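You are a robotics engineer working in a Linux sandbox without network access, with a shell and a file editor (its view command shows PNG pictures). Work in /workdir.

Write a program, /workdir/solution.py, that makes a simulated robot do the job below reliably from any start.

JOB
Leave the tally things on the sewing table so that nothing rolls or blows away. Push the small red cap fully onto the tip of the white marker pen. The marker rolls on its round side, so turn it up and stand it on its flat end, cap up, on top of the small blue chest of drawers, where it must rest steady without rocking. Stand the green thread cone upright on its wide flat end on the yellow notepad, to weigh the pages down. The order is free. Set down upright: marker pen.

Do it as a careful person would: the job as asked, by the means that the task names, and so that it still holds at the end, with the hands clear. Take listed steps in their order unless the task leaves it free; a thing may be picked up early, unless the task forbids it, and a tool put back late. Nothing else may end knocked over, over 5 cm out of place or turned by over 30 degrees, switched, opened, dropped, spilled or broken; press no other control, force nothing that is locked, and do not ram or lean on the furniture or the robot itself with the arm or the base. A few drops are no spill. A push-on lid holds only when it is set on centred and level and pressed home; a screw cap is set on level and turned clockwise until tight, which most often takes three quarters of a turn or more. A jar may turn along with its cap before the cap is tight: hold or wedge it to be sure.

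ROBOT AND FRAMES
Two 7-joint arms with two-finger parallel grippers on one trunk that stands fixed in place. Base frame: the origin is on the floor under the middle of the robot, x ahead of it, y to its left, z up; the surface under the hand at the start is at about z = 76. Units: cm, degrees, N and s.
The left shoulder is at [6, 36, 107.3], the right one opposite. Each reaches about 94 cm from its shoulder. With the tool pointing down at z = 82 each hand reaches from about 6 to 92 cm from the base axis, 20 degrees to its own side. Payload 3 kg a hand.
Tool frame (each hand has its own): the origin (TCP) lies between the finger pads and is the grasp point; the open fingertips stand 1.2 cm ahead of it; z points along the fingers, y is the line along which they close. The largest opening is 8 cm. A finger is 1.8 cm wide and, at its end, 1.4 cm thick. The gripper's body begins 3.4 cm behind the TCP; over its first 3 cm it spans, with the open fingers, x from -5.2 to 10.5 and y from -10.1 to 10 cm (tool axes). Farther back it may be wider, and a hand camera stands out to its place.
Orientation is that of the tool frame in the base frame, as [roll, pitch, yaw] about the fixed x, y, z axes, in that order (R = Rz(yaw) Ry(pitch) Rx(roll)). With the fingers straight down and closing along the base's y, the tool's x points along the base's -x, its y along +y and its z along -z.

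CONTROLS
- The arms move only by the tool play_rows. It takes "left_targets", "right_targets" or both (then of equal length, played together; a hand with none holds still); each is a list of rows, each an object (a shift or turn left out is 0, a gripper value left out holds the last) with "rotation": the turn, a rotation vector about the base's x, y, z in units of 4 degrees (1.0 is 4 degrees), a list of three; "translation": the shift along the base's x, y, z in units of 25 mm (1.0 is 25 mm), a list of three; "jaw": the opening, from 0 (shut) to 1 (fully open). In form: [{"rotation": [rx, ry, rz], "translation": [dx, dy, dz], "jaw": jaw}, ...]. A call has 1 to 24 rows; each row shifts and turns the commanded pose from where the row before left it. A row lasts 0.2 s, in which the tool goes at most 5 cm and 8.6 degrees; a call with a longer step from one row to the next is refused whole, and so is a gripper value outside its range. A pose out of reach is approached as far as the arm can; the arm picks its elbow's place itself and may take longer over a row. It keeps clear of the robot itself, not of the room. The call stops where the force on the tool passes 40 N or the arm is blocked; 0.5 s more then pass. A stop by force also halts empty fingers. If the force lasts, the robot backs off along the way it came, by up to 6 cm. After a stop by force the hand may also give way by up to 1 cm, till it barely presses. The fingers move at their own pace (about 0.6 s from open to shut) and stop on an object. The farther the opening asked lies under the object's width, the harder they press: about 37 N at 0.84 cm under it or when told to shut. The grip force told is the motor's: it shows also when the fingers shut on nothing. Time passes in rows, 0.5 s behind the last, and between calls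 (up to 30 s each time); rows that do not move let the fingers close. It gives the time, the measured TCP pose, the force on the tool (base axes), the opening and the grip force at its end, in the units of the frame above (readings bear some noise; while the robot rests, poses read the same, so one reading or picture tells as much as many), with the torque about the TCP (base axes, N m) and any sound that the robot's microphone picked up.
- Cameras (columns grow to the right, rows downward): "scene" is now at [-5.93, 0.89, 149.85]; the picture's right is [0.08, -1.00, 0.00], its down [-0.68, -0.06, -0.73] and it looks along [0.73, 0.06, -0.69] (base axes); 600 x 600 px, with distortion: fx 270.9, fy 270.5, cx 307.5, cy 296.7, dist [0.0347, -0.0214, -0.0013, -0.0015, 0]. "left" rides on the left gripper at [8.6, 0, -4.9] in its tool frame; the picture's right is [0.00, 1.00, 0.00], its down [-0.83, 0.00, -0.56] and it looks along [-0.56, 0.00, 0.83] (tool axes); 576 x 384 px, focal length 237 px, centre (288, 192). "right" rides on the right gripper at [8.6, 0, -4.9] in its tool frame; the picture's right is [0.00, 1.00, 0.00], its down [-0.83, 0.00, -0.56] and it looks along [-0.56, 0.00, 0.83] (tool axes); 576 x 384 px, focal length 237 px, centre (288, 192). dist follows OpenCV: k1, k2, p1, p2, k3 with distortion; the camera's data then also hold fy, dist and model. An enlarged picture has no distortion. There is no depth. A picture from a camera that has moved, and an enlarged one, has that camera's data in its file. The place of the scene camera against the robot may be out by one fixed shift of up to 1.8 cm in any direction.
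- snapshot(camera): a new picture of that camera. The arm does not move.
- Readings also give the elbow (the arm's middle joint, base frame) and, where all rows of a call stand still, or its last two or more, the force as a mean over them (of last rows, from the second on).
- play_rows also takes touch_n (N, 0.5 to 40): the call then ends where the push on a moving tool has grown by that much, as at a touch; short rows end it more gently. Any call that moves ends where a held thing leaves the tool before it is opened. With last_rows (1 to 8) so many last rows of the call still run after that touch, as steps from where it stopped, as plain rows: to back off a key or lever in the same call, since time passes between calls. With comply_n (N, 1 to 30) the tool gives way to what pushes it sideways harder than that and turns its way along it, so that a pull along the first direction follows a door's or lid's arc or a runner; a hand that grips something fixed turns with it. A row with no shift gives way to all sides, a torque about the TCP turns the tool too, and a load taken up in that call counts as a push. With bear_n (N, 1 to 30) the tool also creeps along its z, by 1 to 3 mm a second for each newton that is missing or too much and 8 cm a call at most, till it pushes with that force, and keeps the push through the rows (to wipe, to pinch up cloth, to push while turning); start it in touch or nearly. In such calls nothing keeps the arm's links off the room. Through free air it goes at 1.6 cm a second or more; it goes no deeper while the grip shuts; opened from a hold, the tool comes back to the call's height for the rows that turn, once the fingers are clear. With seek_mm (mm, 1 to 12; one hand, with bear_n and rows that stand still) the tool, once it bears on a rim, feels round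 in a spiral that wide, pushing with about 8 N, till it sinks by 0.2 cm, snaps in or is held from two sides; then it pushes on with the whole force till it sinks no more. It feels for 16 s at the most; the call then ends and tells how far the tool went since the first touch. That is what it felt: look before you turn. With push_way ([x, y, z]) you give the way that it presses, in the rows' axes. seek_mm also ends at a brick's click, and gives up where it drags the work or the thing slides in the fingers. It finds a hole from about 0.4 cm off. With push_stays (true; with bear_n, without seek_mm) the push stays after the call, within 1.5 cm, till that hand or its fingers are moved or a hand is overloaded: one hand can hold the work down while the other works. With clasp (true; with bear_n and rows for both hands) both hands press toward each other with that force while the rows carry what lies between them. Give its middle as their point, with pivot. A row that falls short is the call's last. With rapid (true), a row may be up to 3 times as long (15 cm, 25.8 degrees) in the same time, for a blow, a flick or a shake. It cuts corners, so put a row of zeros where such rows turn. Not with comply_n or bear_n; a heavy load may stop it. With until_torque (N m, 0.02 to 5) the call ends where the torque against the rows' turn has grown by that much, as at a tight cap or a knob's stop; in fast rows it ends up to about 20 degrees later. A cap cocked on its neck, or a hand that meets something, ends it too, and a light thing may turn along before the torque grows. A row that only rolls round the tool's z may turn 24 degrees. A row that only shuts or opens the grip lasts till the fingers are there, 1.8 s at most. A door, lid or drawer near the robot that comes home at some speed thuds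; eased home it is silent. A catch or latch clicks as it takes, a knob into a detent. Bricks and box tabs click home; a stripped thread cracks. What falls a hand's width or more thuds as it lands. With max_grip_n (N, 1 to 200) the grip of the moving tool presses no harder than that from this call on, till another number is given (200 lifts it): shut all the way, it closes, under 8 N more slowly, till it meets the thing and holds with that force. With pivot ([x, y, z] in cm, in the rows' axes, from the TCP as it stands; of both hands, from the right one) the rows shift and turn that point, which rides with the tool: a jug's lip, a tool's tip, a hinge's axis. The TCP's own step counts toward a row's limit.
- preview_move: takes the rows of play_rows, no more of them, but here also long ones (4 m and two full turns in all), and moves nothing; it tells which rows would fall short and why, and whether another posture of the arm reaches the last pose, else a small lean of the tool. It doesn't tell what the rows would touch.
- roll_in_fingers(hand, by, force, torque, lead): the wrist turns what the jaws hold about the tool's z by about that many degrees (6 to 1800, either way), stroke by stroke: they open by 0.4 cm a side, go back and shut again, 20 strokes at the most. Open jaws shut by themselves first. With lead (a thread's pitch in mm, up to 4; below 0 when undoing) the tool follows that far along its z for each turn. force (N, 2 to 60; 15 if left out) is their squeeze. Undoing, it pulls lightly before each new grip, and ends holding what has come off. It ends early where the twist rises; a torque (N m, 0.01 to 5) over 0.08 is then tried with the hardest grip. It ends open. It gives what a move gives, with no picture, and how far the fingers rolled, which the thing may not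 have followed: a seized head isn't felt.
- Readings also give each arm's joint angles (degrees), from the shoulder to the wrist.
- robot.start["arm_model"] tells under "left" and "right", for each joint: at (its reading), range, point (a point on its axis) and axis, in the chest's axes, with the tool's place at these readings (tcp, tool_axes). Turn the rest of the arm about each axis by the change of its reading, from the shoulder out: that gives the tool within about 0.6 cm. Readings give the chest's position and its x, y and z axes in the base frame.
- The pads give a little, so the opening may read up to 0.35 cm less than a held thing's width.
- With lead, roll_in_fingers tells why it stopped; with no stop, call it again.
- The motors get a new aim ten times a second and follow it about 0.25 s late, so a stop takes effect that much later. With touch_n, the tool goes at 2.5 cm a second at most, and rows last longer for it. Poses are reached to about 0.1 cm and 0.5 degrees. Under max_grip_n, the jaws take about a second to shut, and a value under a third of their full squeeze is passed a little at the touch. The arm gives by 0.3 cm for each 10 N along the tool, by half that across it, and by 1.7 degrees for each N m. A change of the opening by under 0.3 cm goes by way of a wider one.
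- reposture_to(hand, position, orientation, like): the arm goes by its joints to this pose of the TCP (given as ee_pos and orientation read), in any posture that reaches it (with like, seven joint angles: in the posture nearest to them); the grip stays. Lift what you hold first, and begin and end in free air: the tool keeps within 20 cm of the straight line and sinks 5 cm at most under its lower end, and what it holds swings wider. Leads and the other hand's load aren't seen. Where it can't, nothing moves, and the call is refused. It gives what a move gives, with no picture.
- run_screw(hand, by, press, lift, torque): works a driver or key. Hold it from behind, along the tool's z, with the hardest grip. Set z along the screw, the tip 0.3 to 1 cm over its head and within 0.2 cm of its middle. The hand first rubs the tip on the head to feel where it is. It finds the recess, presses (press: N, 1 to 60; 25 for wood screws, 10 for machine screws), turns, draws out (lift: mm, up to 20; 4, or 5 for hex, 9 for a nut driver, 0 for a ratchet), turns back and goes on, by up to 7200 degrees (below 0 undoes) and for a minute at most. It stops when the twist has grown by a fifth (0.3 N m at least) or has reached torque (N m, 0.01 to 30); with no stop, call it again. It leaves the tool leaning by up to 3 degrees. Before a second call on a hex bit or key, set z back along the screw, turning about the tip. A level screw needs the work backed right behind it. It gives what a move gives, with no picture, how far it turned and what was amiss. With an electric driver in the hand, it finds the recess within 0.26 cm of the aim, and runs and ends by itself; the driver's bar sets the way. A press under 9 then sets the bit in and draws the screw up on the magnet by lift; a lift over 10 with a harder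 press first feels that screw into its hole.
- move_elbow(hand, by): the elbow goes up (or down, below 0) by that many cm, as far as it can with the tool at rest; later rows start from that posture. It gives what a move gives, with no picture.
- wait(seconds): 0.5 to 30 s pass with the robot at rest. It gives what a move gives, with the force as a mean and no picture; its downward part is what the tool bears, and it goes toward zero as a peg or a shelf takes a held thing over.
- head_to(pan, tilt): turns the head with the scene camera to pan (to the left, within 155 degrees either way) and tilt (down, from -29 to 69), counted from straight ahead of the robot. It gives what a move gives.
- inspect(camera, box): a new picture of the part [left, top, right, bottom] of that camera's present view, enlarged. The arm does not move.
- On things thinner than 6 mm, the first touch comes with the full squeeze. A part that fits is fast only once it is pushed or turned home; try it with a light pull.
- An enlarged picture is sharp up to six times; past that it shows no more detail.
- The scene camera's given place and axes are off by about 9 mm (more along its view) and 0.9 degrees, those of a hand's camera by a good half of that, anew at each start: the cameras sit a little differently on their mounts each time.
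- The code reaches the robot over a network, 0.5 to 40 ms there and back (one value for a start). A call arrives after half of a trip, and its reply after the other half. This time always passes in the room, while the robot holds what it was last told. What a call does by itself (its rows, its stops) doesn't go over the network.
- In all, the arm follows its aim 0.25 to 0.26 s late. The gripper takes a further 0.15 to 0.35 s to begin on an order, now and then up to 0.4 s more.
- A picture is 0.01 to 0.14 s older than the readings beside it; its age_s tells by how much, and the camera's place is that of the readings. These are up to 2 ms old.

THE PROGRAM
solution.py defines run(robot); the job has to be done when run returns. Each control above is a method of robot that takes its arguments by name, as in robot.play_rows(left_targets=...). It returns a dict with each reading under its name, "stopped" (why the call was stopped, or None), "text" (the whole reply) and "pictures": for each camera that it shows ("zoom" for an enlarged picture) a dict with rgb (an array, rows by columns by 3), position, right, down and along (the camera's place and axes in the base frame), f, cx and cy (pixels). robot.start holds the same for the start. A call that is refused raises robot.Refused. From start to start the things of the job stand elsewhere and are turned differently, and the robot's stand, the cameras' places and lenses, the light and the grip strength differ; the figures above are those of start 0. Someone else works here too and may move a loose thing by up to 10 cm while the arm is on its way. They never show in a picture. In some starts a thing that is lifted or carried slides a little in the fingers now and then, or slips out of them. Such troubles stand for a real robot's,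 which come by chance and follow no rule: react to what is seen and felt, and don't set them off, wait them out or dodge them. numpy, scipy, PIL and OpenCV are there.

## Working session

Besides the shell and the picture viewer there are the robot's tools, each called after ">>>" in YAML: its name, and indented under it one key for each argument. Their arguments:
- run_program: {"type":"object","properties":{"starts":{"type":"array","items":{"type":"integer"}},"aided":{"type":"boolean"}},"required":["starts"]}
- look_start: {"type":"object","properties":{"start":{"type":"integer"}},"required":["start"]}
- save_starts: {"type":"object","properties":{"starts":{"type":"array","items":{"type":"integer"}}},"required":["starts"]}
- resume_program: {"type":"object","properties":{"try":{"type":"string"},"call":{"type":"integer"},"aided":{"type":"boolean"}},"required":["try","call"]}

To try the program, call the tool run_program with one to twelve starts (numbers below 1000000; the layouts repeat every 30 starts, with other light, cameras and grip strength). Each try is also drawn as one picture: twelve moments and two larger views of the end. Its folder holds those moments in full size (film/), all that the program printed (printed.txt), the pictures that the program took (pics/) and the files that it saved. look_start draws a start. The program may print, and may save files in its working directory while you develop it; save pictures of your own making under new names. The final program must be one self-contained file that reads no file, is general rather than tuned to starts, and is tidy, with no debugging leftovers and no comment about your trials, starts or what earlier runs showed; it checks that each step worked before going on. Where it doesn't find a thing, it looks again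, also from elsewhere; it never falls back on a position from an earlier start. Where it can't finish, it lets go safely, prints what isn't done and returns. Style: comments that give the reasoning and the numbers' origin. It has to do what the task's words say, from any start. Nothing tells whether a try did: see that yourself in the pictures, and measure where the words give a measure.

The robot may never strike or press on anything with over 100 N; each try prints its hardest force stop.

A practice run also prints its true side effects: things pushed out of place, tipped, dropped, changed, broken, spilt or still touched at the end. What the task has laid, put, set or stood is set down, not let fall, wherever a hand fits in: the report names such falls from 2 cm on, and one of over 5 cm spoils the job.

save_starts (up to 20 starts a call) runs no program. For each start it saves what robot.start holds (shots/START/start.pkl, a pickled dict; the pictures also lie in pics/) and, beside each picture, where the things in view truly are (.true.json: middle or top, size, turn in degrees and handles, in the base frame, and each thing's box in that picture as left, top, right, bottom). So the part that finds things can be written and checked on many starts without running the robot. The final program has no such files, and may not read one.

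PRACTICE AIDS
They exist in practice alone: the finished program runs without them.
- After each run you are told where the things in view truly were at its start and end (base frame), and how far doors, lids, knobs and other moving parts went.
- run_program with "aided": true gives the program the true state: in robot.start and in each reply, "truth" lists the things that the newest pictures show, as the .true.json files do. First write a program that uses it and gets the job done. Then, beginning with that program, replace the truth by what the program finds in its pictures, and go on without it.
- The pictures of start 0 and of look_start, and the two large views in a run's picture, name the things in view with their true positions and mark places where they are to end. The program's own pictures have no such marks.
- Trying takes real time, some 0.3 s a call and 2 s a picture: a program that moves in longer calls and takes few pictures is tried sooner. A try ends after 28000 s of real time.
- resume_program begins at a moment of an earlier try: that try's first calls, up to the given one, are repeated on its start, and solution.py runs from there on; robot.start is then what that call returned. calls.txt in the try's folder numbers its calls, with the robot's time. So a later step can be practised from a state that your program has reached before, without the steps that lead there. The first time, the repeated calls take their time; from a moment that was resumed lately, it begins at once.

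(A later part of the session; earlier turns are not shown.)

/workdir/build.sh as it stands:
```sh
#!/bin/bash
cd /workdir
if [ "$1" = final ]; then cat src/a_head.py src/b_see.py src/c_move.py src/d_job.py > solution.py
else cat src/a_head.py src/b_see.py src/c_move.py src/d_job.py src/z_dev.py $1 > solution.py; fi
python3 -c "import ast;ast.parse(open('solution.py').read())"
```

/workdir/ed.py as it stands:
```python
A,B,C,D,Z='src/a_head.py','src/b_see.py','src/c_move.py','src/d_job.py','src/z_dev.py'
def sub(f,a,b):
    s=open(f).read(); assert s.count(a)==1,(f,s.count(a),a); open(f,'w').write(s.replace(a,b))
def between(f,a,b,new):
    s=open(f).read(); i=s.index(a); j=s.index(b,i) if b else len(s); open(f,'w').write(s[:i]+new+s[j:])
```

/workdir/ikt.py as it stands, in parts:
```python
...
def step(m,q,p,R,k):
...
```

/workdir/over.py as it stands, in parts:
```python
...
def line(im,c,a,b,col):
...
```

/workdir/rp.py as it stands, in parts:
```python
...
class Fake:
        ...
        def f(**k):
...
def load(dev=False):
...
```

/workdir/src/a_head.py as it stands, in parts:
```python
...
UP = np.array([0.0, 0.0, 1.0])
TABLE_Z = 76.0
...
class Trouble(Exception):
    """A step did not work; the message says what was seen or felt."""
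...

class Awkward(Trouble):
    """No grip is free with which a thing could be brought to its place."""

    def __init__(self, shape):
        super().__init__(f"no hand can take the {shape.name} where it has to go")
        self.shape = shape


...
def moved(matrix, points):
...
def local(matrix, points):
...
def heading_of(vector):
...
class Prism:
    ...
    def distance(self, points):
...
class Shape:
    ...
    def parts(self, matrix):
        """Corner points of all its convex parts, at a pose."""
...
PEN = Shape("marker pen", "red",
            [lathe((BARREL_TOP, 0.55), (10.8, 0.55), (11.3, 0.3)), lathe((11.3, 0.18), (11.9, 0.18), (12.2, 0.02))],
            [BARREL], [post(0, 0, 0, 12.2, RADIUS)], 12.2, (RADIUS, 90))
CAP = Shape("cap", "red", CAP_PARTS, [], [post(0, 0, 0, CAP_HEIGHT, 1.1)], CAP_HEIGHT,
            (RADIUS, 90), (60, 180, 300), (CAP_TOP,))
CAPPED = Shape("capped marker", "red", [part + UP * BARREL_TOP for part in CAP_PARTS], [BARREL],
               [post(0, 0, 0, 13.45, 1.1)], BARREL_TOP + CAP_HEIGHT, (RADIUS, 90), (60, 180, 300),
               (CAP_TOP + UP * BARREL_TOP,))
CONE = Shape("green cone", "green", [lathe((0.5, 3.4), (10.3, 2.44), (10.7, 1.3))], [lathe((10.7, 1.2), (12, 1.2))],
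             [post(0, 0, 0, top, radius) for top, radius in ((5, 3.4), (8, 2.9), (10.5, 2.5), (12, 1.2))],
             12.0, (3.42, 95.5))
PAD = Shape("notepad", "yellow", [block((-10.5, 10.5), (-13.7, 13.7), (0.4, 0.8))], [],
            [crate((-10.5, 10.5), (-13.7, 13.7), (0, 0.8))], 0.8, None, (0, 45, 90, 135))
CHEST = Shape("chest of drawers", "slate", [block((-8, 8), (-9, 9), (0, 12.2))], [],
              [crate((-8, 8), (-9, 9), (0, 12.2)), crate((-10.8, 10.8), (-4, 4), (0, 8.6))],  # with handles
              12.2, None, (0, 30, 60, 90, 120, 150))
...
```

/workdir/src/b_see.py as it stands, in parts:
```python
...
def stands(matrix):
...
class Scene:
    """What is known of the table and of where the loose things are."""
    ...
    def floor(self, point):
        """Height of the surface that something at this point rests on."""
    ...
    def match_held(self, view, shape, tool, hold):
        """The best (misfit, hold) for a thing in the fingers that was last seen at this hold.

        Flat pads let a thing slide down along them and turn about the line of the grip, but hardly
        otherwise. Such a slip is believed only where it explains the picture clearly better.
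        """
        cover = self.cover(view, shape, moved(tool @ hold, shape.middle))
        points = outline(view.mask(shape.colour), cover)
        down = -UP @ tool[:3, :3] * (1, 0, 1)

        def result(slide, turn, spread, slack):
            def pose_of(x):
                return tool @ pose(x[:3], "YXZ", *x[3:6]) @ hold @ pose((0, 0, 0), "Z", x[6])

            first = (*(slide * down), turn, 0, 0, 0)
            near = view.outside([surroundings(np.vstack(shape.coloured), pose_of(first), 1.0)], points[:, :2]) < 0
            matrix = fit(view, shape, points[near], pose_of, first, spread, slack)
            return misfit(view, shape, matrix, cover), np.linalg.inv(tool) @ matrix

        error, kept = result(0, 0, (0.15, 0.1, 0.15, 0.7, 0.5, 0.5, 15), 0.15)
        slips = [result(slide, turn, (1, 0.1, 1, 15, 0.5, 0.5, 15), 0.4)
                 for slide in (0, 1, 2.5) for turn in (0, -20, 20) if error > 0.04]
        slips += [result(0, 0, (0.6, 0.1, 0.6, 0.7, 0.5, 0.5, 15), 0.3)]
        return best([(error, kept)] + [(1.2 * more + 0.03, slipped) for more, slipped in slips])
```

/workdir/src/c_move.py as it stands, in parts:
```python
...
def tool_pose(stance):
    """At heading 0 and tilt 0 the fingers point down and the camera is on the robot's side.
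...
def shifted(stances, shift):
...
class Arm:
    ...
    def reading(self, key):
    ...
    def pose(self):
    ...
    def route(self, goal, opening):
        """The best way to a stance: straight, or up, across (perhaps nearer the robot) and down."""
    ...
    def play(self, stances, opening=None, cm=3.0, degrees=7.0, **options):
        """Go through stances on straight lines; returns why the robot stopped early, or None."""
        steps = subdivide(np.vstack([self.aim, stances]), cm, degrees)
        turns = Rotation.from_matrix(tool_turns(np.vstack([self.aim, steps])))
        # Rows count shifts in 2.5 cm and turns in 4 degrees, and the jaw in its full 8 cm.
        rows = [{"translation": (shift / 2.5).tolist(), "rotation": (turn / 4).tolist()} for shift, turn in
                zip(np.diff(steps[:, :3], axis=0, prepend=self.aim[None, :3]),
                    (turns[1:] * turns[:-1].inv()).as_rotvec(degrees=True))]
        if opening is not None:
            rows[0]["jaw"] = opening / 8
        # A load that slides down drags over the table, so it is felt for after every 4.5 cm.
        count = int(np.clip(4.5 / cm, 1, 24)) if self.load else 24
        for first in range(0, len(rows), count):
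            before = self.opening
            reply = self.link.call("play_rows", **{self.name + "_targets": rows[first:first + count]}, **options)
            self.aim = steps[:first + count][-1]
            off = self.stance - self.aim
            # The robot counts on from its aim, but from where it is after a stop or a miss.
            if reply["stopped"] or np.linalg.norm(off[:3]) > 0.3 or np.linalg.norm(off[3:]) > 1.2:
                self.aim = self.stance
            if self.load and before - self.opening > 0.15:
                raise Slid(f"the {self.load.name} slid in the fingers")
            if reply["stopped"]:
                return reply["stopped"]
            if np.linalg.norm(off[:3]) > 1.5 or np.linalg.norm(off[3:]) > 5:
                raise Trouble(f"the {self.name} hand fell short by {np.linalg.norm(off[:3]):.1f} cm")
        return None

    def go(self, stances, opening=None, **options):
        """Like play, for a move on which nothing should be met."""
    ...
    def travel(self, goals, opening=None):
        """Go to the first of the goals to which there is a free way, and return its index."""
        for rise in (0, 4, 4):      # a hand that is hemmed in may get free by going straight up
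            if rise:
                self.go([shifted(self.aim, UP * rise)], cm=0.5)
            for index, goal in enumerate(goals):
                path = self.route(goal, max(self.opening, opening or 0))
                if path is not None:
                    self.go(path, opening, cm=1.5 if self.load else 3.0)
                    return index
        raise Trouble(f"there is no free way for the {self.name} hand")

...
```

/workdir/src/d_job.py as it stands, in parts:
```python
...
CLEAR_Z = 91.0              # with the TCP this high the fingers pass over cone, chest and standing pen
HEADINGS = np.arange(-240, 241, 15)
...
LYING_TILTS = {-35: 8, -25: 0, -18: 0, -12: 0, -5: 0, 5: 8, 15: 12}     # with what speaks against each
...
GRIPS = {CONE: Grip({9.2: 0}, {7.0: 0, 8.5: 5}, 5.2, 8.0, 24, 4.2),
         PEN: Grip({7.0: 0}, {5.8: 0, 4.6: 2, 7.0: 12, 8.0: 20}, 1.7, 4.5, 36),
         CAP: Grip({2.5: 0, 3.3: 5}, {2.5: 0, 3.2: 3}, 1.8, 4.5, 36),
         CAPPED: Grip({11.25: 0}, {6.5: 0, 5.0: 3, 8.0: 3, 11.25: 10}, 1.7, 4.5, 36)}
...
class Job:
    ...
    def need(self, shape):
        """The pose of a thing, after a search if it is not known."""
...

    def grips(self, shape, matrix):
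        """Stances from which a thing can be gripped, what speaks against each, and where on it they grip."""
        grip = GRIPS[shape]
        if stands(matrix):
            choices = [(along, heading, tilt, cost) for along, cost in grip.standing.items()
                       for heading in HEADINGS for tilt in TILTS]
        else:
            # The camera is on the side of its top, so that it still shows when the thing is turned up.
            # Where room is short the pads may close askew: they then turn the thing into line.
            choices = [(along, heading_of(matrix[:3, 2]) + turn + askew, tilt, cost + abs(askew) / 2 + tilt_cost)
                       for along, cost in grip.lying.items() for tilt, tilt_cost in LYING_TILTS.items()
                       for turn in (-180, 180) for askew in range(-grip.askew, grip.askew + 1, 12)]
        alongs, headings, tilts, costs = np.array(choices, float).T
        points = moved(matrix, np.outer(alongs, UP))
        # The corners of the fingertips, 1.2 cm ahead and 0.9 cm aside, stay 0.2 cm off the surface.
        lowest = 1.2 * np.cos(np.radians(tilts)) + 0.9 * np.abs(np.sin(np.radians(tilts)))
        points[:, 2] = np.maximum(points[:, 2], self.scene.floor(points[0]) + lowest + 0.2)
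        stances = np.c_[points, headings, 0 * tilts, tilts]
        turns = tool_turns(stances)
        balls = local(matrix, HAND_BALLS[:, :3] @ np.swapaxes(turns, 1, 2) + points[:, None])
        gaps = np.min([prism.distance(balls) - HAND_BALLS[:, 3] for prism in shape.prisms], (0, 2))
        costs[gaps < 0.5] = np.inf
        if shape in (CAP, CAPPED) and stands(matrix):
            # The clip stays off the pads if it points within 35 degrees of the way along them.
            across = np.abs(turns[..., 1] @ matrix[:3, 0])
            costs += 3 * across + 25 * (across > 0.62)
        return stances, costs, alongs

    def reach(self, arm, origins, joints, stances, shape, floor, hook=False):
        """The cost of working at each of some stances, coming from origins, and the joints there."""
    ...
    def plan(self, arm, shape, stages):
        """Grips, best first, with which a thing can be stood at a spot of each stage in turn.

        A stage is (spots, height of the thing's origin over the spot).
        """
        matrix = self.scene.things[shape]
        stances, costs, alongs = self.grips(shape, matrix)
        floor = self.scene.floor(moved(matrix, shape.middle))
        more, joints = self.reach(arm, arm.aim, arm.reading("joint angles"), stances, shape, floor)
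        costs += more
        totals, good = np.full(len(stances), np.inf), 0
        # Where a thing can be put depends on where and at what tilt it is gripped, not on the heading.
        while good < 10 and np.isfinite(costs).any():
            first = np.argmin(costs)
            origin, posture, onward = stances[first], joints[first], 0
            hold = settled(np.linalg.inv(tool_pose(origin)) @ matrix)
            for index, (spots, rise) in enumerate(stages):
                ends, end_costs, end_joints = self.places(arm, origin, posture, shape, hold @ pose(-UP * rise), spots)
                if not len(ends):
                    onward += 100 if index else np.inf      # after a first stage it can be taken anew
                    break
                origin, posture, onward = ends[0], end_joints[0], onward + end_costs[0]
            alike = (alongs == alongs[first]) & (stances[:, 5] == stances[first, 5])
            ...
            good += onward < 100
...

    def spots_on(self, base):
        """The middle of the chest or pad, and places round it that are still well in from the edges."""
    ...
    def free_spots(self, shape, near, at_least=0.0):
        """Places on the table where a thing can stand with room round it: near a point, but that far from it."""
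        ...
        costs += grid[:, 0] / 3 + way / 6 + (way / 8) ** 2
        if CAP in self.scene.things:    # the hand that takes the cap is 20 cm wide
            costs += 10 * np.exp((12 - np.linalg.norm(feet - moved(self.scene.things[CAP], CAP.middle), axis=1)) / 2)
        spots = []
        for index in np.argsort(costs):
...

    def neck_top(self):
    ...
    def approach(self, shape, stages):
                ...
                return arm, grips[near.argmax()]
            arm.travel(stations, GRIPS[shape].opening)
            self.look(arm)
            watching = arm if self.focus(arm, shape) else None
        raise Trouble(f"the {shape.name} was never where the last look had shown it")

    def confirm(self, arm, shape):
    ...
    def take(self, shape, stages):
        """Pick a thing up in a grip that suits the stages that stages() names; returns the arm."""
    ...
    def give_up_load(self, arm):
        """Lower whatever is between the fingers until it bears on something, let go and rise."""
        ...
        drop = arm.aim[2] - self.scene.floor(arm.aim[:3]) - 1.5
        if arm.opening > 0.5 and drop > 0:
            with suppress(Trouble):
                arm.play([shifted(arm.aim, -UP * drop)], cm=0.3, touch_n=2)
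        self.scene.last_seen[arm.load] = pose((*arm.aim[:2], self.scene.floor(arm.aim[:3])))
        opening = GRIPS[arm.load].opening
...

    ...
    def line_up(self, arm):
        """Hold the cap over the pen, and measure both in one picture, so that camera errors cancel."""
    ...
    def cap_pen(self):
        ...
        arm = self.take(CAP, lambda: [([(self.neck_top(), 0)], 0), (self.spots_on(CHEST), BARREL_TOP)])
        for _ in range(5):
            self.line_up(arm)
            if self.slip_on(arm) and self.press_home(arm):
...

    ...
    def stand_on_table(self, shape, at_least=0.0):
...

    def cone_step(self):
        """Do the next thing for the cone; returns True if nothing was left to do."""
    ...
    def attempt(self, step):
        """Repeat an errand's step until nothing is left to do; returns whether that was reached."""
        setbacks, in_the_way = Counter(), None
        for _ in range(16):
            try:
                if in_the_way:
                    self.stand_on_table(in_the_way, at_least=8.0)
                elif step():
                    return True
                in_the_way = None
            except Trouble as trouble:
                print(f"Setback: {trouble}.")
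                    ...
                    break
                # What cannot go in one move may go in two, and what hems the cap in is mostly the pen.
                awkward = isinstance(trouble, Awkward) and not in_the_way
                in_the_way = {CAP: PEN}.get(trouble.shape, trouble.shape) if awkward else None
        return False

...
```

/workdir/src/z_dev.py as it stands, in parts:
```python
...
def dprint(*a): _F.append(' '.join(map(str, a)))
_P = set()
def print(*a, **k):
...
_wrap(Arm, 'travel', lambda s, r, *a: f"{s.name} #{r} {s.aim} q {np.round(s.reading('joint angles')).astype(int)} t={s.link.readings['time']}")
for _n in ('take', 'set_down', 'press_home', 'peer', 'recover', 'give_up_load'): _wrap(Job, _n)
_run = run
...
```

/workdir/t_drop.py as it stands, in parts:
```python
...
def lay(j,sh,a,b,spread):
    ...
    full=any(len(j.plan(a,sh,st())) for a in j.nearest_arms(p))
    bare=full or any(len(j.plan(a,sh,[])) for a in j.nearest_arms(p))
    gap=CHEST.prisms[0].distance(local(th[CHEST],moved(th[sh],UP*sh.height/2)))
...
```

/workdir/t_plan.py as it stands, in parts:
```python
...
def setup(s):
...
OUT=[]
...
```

View /workdir/pics/show.png

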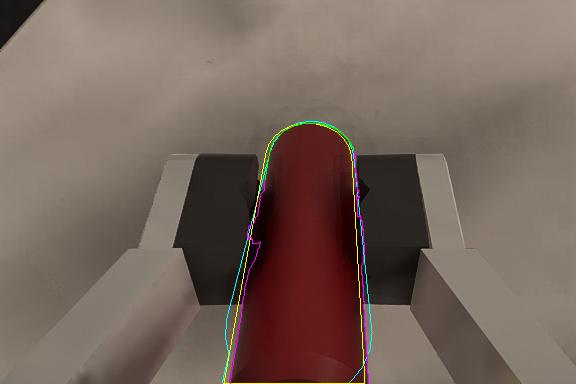

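```bash
cd /workdir; cp -r src src_bak4; cat > /tmp/e13.py <<'E'
from ed import *
# clip ramp
sub(D,'''            # The clip stays off the pads if it points within 35 degrees of the way along them.
            across = np.abs(turns[..., 1] @ matrix[:3, 0])
            costs += 3 * across + 25 * (across > 0.62)
''','''            # The clip meets a pad when it points some 35 degrees off the way along them, and its
            # direction is seen to about 15 degrees.
            across = np.abs(turns[..., 1] @ matrix[:3, 0])
            costs += 3 * across + 25 * np.clip((across - 0.35) / 0.27, 0, 1) ** 2
''')
sub(D,'''        for _ in range(5):
            self.line_up(arm)''','''        for _ in range(3):      # after that a fresh grip has the better chance
            self.line_up(arm)''')
sub(B,'''        otherwise. Such a slip is believed only where it explains the picture clearly better.
''','''        otherwise; it may also have been pushed aside as they shut. Such a change is believed only
        where it explains the picture clearly better.
''')
# shorter calls with the cone
sub(C,'''        # A load that slides down drags over the table, so it is felt for after every 4.5 cm.
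        count = int(np.clip(4.5 / cm, 1, 24)) if self.load else 24
''','''        # A load that slides down drags over the table, so it is felt for after every 4.5 cm.
        # The cone would be caught by its top and pulled over on so long a way.
        count = int(np.clip((1.5 if self.load is CONE else 4.5) / cm, 1, 24)) if self.load else 24
''')
sub(D,'''        if arm.opening > 0.5 and drop > 0:
            with suppress(Trouble):
                arm.play([shifted(arm.aim, -UP * drop)], cm=0.3, touch_n=2)
''','''        if arm.opening > 0.5 and drop > 0 and arm.reading("mean force")[2] < 0.8:      # more, and it bears already
            with suppress(Trouble):
                arm.play([shifted(arm.aim, -UP * drop)], cm=0.15, touch_n=2)
''')
# any-way grips
sub(D,'''    def grips(self, shape, matrix):
        """Stances from which a thing can be gripped, what speaks against each, and where on it they grip."""
        grip = GRIPS[shape]
''','''    def grips(self, shape, matrix, to_stand):
        """Stances from which a thing can be gripped, what speaks against each, and where on it they grip."""
        grip = GRIPS[shape]
        facing, askews = heading_of(matrix[:3, 2]), range(-grip.askew, grip.askew + 1, 12)
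''')
between(D,'''        else:
            # The camera is on the side of its top''','''        alongs, headings, tilts, costs =''','''        elif to_stand:
            # The camera is on the side of its top, so that it still shows when the thing is turned up.
            # Where room is short the pads may close askew: they then turn the thing into line.
            choices = [(along, facing + turn + askew, tilt, cost + abs(askew) / 2 + tilt_cost)
                       for along, cost in grip.lying.items() for tilt, tilt_cost in LYING_TILTS.items()
                       for turn in (-180, 180) for askew in askews]
        else:
            choices = [(shape.height * (0.5 + off), facing + turn + askew, tilt, 40 * abs(off) + abs(askew) / 2)
                       for off in (0, -0.12, 0.12, -0.25, 0.25, -0.36, 0.36) for tilt in range(-45, 61, 15)
                       for turn in (-180, 0, 180) for askew in askews]
''')
sub(D,'''        # The corners of the fingertips, 1.2''','''        if shape is CONE and not stands(matrix):    # taken at its axis, it would reach up to the gripper's body
            points[:, 2] += 0.6
        # The corners of the fingertips, 1.2''')
sub(D,"self.grips(shape, matrix)\n","self.grips(shape, matrix, to_stand=bool(stages))\n")
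sub(D,'''    def cone_step(self):''','''    def lay_anew(self, shape):
        """Take a lying thing in any grip and lay it in a free place, its top toward the robot."""
        near = moved(self.need(shape), shape.middle)
        arm = self.take(shape, lambda: [])
        spots, toward = self.free_spots(shape, near, 4.0), -self.scene.table[:3, 0]
        goals, costs = [], []
        for (foot, cost), heading in product(spots, HEADINGS):
            goal = np.r_[arm.aim[:3], heading, arm.aim[4:]]
            there = tool_pose(goal) @ arm.hold
            goals.append(shifted(goal, (foot - moved(there, UP * shape.height / 2)) * (1, 1, 0)))
            costs.append(cost - 30 * there[:3, 2] @ toward)
        goals = np.array(goals).reshape(-1, 6)
        costs += self.reach(arm, arm.aim, arm.reading("joint angles"), goals, shape, TABLE_Z)[0]
        arm.travel(goals[np.argsort(costs)[:8]])
        self.give_up_load(arm)

    def cone_step(self):''')
E
PYTHONPATH=.:$PYTHONPATH python3 /tmp/e13.py && ./build.sh && sed -i "s/bare=full or any(len(j.plan(a,sh,\[\])) for a in j.nearest_arms(p))/bare=full or any(len(j.plan(a,sh,[])) for a in j.nearest_arms(p))/" t_drop.py && (export OMP_NUM_THREADS=1; for s in 0 1; do python3 t_drop.py $s cone pen cap capped cone capped > /tmp/d$s.txt 2>&1 & done; wait; cat /tmp/d0.txt /tmp/d1.txt)
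```

```text
cone ok ok ok ok ok ok ok ok ok ok ok ok ok ok 14:GRIP(38,z80) ok ok ok ok ok ok ok ok 22:stage(34,z80) ok ok ok ok ok ok
pen ok ok ok ok ok ok 12:stage(9,z77) ok ok ok ok ok ok ok ok
cap 0:GRIP(21,z77) 2:GRIP(11,z77) 4:stage(9,z77) ok ok 10:stage(6,z77) ok ok 16:stage(12,z77) ok 20:GRIP(5,z77) ok ok 26:stage(11,z77) 28:GRIP(3,z77)
capped ok ok ok 2:stage(3,z77) 4:stage(7,z77) ok ok ok ok ok ok ok ok ok 14:stage(6,z77) ok ok ok 18:GRIP(2,z77) 18:stage(1,z89) ok 20:GRIP(9,z77) ok ok ok ok 26:stage(5,z77) ok 28:stage(9,z77) 28:stage(1,z89)
cone ok ok ok ok ok ok ok ok ok ok ok ok ok ok ok ok ok ok ok 19:GRIP(19,z79) ok 21:stage(24,z80) ok ok ok ok ok ok ok 29:stage(43,z80)
pen ok ok 5:stage(7,z77) ok ok ok ok ok ok ok ok ok 25:GRIP(3,z77) ok ok
cap 1:stage(9,z77) ok 5:GRIP(6,z77) ok 9:stage(9,z77) ok ok 15:stage(11,z77) ok 19:stage(4,z77) 21:stage(7,z77) 23:stage(10,z77) ok 27:GRIP(10,z77) ok
capped ok ok ok 3:stage(10,z77) ok ok ok ok 9:GRIP(7,z77) ok ok ok 13:stage(8,z77) ok ok 15:GRIP(3,z77) ok ok ok ok ok ok ok ok 25:stage(13,z77) ok ok 27:stage(8,z77) 29:stage(6,z77) ok
```

```bash
cd /workdir; grep -n "lay_anew\|to_stand\|mean force\|1.5 if self.load is CONE" src/*.py; cat /tmp/d0.txt /tmp/d1.txt | cut -c1-300
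```

```text
src/c_move.py:280:        count = int(np.clip((1.5 if self.load is CONE else 4.5) / cm, 1, 24)) if self.load else 24
src/d_job.py:190:    def grips(self, shape, matrix, to_stand):
src/d_job.py:197:        elif to_stand:
src/d_job.py:257:        stances, costs, alongs = self.grips(shape, matrix, to_stand=bool(stages))
src/d_job.py:428:        if arm.opening > 0.5 and drop > 0 and arm.reading("mean force")[2] < 0.8:      # more, and it bears already
src/d_job.py:545:    def lay_anew(self, shape):
cone ok ok ok ok ok ok ok ok ok ok ok ok ok ok 14:GRIP(38,z80) ok ok ok ok ok ok ok ok 22:stage(34,z80) ok ok ok ok ok ok
pen ok ok ok ok ok ok 12:stage(9,z77) ok ok ok ok ok ok ok ok
cap 0:GRIP(21,z77) 2:GRIP(11,z77) 4:stage(9,z77) ok ok 10:stage(6,z77) ok ok 16:stage(12,z77) ok 20:GRIP(5,z77) ok ok 26:stage(11,z77) 28:GRIP(3,z77)
capped ok ok ok 2:stage(3,z77) 4:stage(7,z77) ok ok ok ok ok ok ok ok ok 14:stage(6,z77) ok ok ok 18:GRIP(2,z77) 18:stage(1,z89) ok 20:GRIP(9,z77) ok ok ok ok 26:stage(5,z77) ok 28:stage(9,z77) 28:stage(1,z89)
cone ok ok ok ok ok ok ok ok ok ok ok ok ok ok ok ok ok ok ok 19:GRIP(19,z79) ok 21:stage(24,z80) ok ok ok ok ok ok ok 29:stage(43,z80)
pen ok ok 5:stage(7,z77) ok ok ok ok ok ok ok ok ok 25:GRIP(3,z77) ok ok
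cap 1:stage(9,z77) ok 5:GRIP(6,z77) ok 9:stage(9,z77) ok ok 15:stage(11,z77) ok 19:stage(4,z77) 21:stage(7,z77) 23:stage(10,z77) ok 27:GRIP(10,z77) ok
capped ok ok ok 3:stage(10,z77) ok ok ok ok 9:GRIP(7,z77) ok ok ok 13:stage(8,z77) ok ok 15:GRIP(3,z77) ok ok ok ok ok ok ok ok 25:stage(13,z77) ok ok 27:stage(8,z77) 29:stage(6,z77) ok
```

```bash
cd /workdir; cat > /tmp/e14.py <<'E'
from ed import *
sub(D,'''        if CAP in self.scene.things:    # the hand that takes the cap is 20 cm wide
            costs += 10 * np.exp((12 - np.linalg.norm(feet - moved(self.scene.things[CAP], CAP.middle), axis=1)) / 2)
''','''        for other in {CAP, PEN} & set(self.scene.things) - {shape}:     # the hand that takes either is 20 cm wide
            apart = np.linalg.norm((feet - moved(self.scene.things[other], other.middle))[:, :2], axis=1)
            costs += 10 * np.exp((12 - apart) / 2)
''')
sub(D,'''    def cone_step(self):''','''    def make_way(self, shape):
        """What cannot go in one move may go in two or three; and cap and pen may hem each other in."""
        lies = not stands(self.need(shape))
        if lies or shape is not CAP:
            with suppress(Awkward):
                return self.stand_on_table(shape, at_least=8.0)
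        if lies:
            with suppress(Awkward):
                return self.lay_anew(shape)
        if shape in (CAP, PEN):
            self.stand_on_table(PEN if shape is CAP else CAP, at_least=8.0)

    def cone_step(self):''')
sub(D,'''        setbacks, in_the_way = Counter(), None
        for _ in range(16):
            try:
                if in_the_way:
                    self.stand_on_table(in_the_way, at_least=8.0)
                elif step():
                    return True
                in_the_way = None
''','''        setbacks, awkward = Counter(), None
        for _ in range(16):
            try:
                if awkward:
                    self.make_way(awkward)
                elif step():
                    return True
                awkward = None
''')
sub(D,'''                # What cannot go in one move may go in two, and what hems the cap in is mostly the pen.
                awkward = isinstance(trouble, Awkward) and not in_the_way
                in_the_way = {CAP: PEN}.get(trouble.shape, trouble.shape) if awkward else None
''','''                awkward = trouble.shape if isinstance(trouble, Awkward) and not awkward else None
''')
E
PYTHONPATH=.:$PYTHONPATH python3 /tmp/e14.py && ./build.sh
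cat > t_drop3.py <<'E'
"""whole recovery from a dropped thing, with the kinematic stand-in"""
from t_plan import *
import t_plan,collections,io,contextlib
seed=int(sys.argv[1]); rng=np.random.default_rng(seed+100); out=collections.defaultdict(list)
exec(open('t_drop.py').read().split('out=collections.defaultdict(list)\n')[1].split('for s in range')[0])
def give(self,arm):
    M=arm.pose@arm.hold; M[2,3]-=min(p[:,2].min() for p in arm.load.parts(M))-76
    self.scene.things[arm.load]=M; arm.load=arm.hold=None; arm.link.readings[arm.name+'_opening']=4.5
    arm.go([shifted(arm.aim,UP*np.clip(CLEAR_Z-arm.aim[2],4,12))]); OUT.append('LAID')
Job.give_up_load=give
Scene.forget=lambda s,sh:None
_lg=Job.let_go
for s in range(seed%2,30,2):
  for kind in sys.argv[2:]:
    j=setup(s); th=j.scene.things; c0=th[CAP][:3,3]; mid=moved(th[PEN],PEN.middle); spot=j.free_spots(PEN,mid)[0][0]; step=j.marker_step
    if kind!='cone': th[CONE]=pose(j.spots_on(PAD)[0][0])
    if kind=='pen': sh=PEN; th[PEN]=lay(j,PEN,moved(th[PEN],UP*6),spot,4)
    if kind=='cap': sh=CAP; th[PEN]=pose(spot); th[CAP]=lay(j,CAP,c0,spot,4)
    if kind=='capped': sh=CAPPED; del th[PEN],th[CAP]; th[CAPPED]=lay(j,CAPPED,spot,th[CHEST][:3,3],5); j.loose=[CHEST,CONE,PAD,CAPPED]
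    if kind=='cone': sh=CONE; th[CONE]=lay(j,CONE,th[CONE][:3,3],th[PAD][:3,3],4); step=j.cone_step
    M0=th[sh].copy(); p=moved(th[sh],UP*sh.height/2); gap=CHEST.prisms[0].distance(local(th[CHEST],p))
    OUT.clear(); f=io.StringIO()
    with contextlib.redirect_stdout(f): ok=j.attempt(step)
    n=OUT.count('LAID')
    out[kind].append(('ok'+'L'*n) if ok else f"[{s}:FAIL{'L'*n}(gap{gap:.0f},{np.round(local(j.scene.table,p)).astype(int).tolist()},h{heading_of(M0[:3,2]):.0f}) {f.getvalue().strip().splitlines()[-1][9:50]}]")
for k,v in out.items(): print(k,' '.join(v))
E
sed -i 's/^_P = set()$/_P = set()/' src/z_dev.py; grep -n "def load" -A8 rp.py; (export OMP_NUM_THREADS=1; for s in 0 1; do timeout 560 python3 t_drop3.py $s cone cap capped > /tmp/d$s.txt 2>&1 & done; wait; cat /tmp/d0.txt /tmp/d1.txt)
```

```text
15:def load(dev=False):
16-    g={'__name__':'sol'}
17-    import types; m=types.ModuleType('sol'); sys.modules['sol']=m
18-    exec(compile(''.join(open('src/'+f).read() for f in ['a_head.py','b_see.py','c_move.py','d_job.py']+['z_dev.py']*dev),'solution.py','exec'),m.__dict__)
19-    return m
20-def job_at(d,upto,dev=False):
21-    m=load(dev); r=Fake(d,upto); j=m.Job(r)
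22-    try: j.run()
23-    except End: pass
```

```bash
cd /workdir; cat /tmp/d0.txt /tmp/d1.txt; sed -i 's/^for k,v in out.items(): print(k.*$//' t_drop3.py; cat >> t_drop3.py <<'E'
    print(kind,s,out[kind][-1],flush=True)
E
tail -5 t_drop3.py; (export OMP_NUM_THREADS=1; for s in 0 1; do nohup python3 t_drop3.py $s cone cap capped > /tmp/d$s.txt 2>&1 & done); sleep 500; cat /tmp/d0.txt /tmp/d1.txt | grep -v ' ok$'; wc -l /tmp/d?.txt
```

```text
    with contextlib.redirect_stdout(f): ok=j.attempt(step)
    n=OUT.count('LAID')
    out[kind].append(('ok'+'L'*n) if ok else f"[{s}:FAIL{'L'*n}(gap{gap:.0f},{np.round(local(j.scene.table,p)).astype(int).tolist()},h{heading_of(M0[:3,2]):.0f}) {f.getvalue().strip().splitlines()[-1][9:50]}]")

    print(kind,s,out[kind][-1],flush=True)
cap 0 okL
capped 8 okL
cap 10 okL
cone 14 okL
capped 14 [14:FAILLLL(gap4,[23, 25, 1],h17) no hand can take the capped marker where ]
capped 16 okL
cone 20 okL
capped 1 okL
cap 3 okL
cap 9 okL
cap 11 okL
cap 19 okL
 32 /tmp/d0.txt
 33 /tmp/d1.txt
 65 total
```

```bash
sleep 200; cd /workdir; cat /tmp/d0.txt /tmp/d1.txt | grep -v ' ok$' | grep -v 'okL$'; wc -l /tmp/d?.txt; grep -c okL /tmp/d?.txt; python3 - <<'E'
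import os; os.environ['OMP_NUM_THREADS']='1'
from t_plan import *
j=setup(14); print(j.scene.table[:3,3], [ (k.name, local(j.scene.table,v[:3,3])) for k,v in j.scene.things.items()])
print([(local(j.scene.table,f),round(c)) for f,c in j.free_spots(CAPPED,moved(j.scene.table,(23,25,1)),4)])
E
```

```text
capped 14 [14:FAILLLL(gap4,[23, 25, 1],h17) no hand can take the capped marker where ]
cap 22 [22:FAIL(gap2,[12, 24, 1],h-112) no hand can take the cap where it has to ]
cap 25 [25:FAIL(gap13,[10, 14, 1],h-31) there is no free way for the right hand.]
  45 /tmp/d0.txt
  43 /tmp/d1.txt
  88 total
/tmp/d0.txt:7
/tmp/d1.txt:5
[33. 40. 76.] [('marker pen', array([15., 34.,  1.])), ('cap', array([ 6., 20., -0.])), ('chest of drawers', array([19., 11.,  0.])), ('green cone', array([  6., -30.,   0.])), ('notepad', array([ 32., -29.,   0.]))]
[(array([23., 29.,  0.]), 18), (array([29., 27.,  0.]), 21), (array([27., 33.,  0.]), 26), (array([31., 21.,  0.]), 27), (array([33.,  5.,  0.]), 33), (array([33., -1.,  0.]), 33), (array([33., 31.,  0.]), 34), (array([19., 33.,  0.]), 36), (array([33., -7.,  0.]), 39), (array([17., 27.,  0.]), 41)]
```

```bash
cd /workdir; sed -i 's/self.free_spots(shape, near, 4.0)/self.free_spots(shape, near, at_least=8.0)/' src/d_job.py; sed -e 's/^    OUT.clear(); f=io.StringIO()/    if (s,kind) not in ((25,"cap"),(14,"capped")): continue\n    OUT.clear(); f=io.StringIO()/' -e 's/^    print(kind,s,out.*/    print(kind,s,out[kind][-1],f.getvalue(),OUT,[(k.name,v[:3,3]) for k,v in th.items()],flush=True)/' t_drop3.py > t_drop4.py; (export OMP_NUM_THREADS=1; for s in 0 1; do timeout 400 python3 t_drop4.py $s cone cap capped > /tmp/d$s.txt 2>&1 & done; wait; cat /tmp/d0.txt /tmp/d1.txt | cut -c1-900)
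```

```text
capped 14 [14:FAILLLL(gap4,[23, 25, 1],h17) no hand can take the capped marker where ] Setback: no hand can take the capped marker where it has to go.
Setback: there is no free way for the left hand.
Setback: no hand can take the capped marker where it has to go.
Setback: there is no free way for the left hand.
Setback: no hand can take the capped marker where it has to go.
Setback: there is no free way for the left hand.
Setback: no hand can take the capped marker where it has to go.
 ['l[25,75,173,45]c3', 'LAID', 'l[24,75,173,45]c3', 'LAID', 'l[24,75,173,45]c3', 'LAID'] [('chest of drawers', array([39., 62., 76.])), ('green cone', array([76., 43., 77.])), ('notepad', array([76., 43., 76.])), ('capped marker', array([25., 75., 77.]))]
cap 25 [25:FAIL(gap13,[10, 14, 1],h-31) there is no free way for the right hand.] Setback: there is no free way for the right hand.
Setback: there is no free way for the right hand.
Setback: there is no free way for the right hand.
Setback: there is no free way for the right hand.
 [] [('marker pen', array([74., 11., 76.])), ('cap', array([65., 15., 77.])), ('chest of drawers', array([85., 29., 76.])), ('green cone', array([ 83., -26.,  77.])), ('notepad', array([ 83., -26.,  76.]))]
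capped 29 okL
```

```bash
cd /workdir; cat > /tmp/e15.py <<'E'
from ed import *
sub(A,'''class Awkward(Trouble):''','''class Blocked(Trouble):
    """There is no free way to where a hand has to go."""


class Awkward(Trouble):''')
sub(C,'''raise Trouble(f"there is no free way''','''raise Blocked(f"there is no free way''')
sub(D,'''            arm.travel(stations, GRIPS[shape].opening)
''','''            try:
                arm.travel(stations, GRIPS[shape].opening)
            except Blocked:
                raise Awkward(shape) from None
''')
E
PYTHONPATH=.:$PYTHONPATH python3 /tmp/e15.py
cat > src/x_lay.py <<'E'

# fault injection: let the cone, and later the cap, fall over at a random heading
_I = set()
def _topple(self, shape, stages, tilt_change, height, far):
    rng = np.random.default_rng(int(abs(self.link.robot.start['left_ee_pos'][0]) * 100) + len(_I))
    arm = self.take(shape, stages)
    here = local(self.scene.table, arm.aim[:3])
    for _ in range(300):
        p = arm.aim[:3] + np.r_[rng.uniform(-3, far), rng.uniform(-5, 5), 0]; p[2] = self.scene.floor(p) + height
        g = np.r_[p, rng.uniform(-200, 200), 0, arm.aim[5] + (tilt_change if arm.aim[5] > 5 else -tilt_change)]
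        path = arm.route(g, 6) if np.isfinite(self.reach(arm, arm.aim, arm.reading('joint angles'), g[None], shape, 76)[0][0]) else None
        if path is not None: break
    else: _print('no injection'); raise Trouble('none')
    with suppress(Slid): arm.go(path)
    _print('INJECT', shape.name, arm.aim); dprint('INJECT', shape.name, arm.aim)
    arm.grip(8)
    raise Trouble('injected')
_cs, _cp = Job.cone_step, Job.cap_pen
def _cone(self):
    if CONE not in _I:
        _I.add(CONE); _topple(self, CONE, lambda: [(self.spots_on(PAD), 0)], -70, 8.5, 20)
    return _cs(self)
def _cap(self):
    if CAP not in _I:
        _I.add(CAP); _topple(self, CAP, lambda: [([(self.neck_top(), 0)], 0)], -55, 4.5, 8)
    return _cp(self)
Job.cone_step, Job.cap_pen = _cone, _cap
E
sed -i "s/for _n in ('take', 'set_down', 'press_home', 'peer', 'recover', 'give_up_load')/for _n in ('take', 'set_down', 'press_home', 'peer', 'recover', 'give_up_load', 'lay_anew', 'make_way')/" src/z_dev.py; ./build.sh src/x_lay.py
```

```text
(no output)
```

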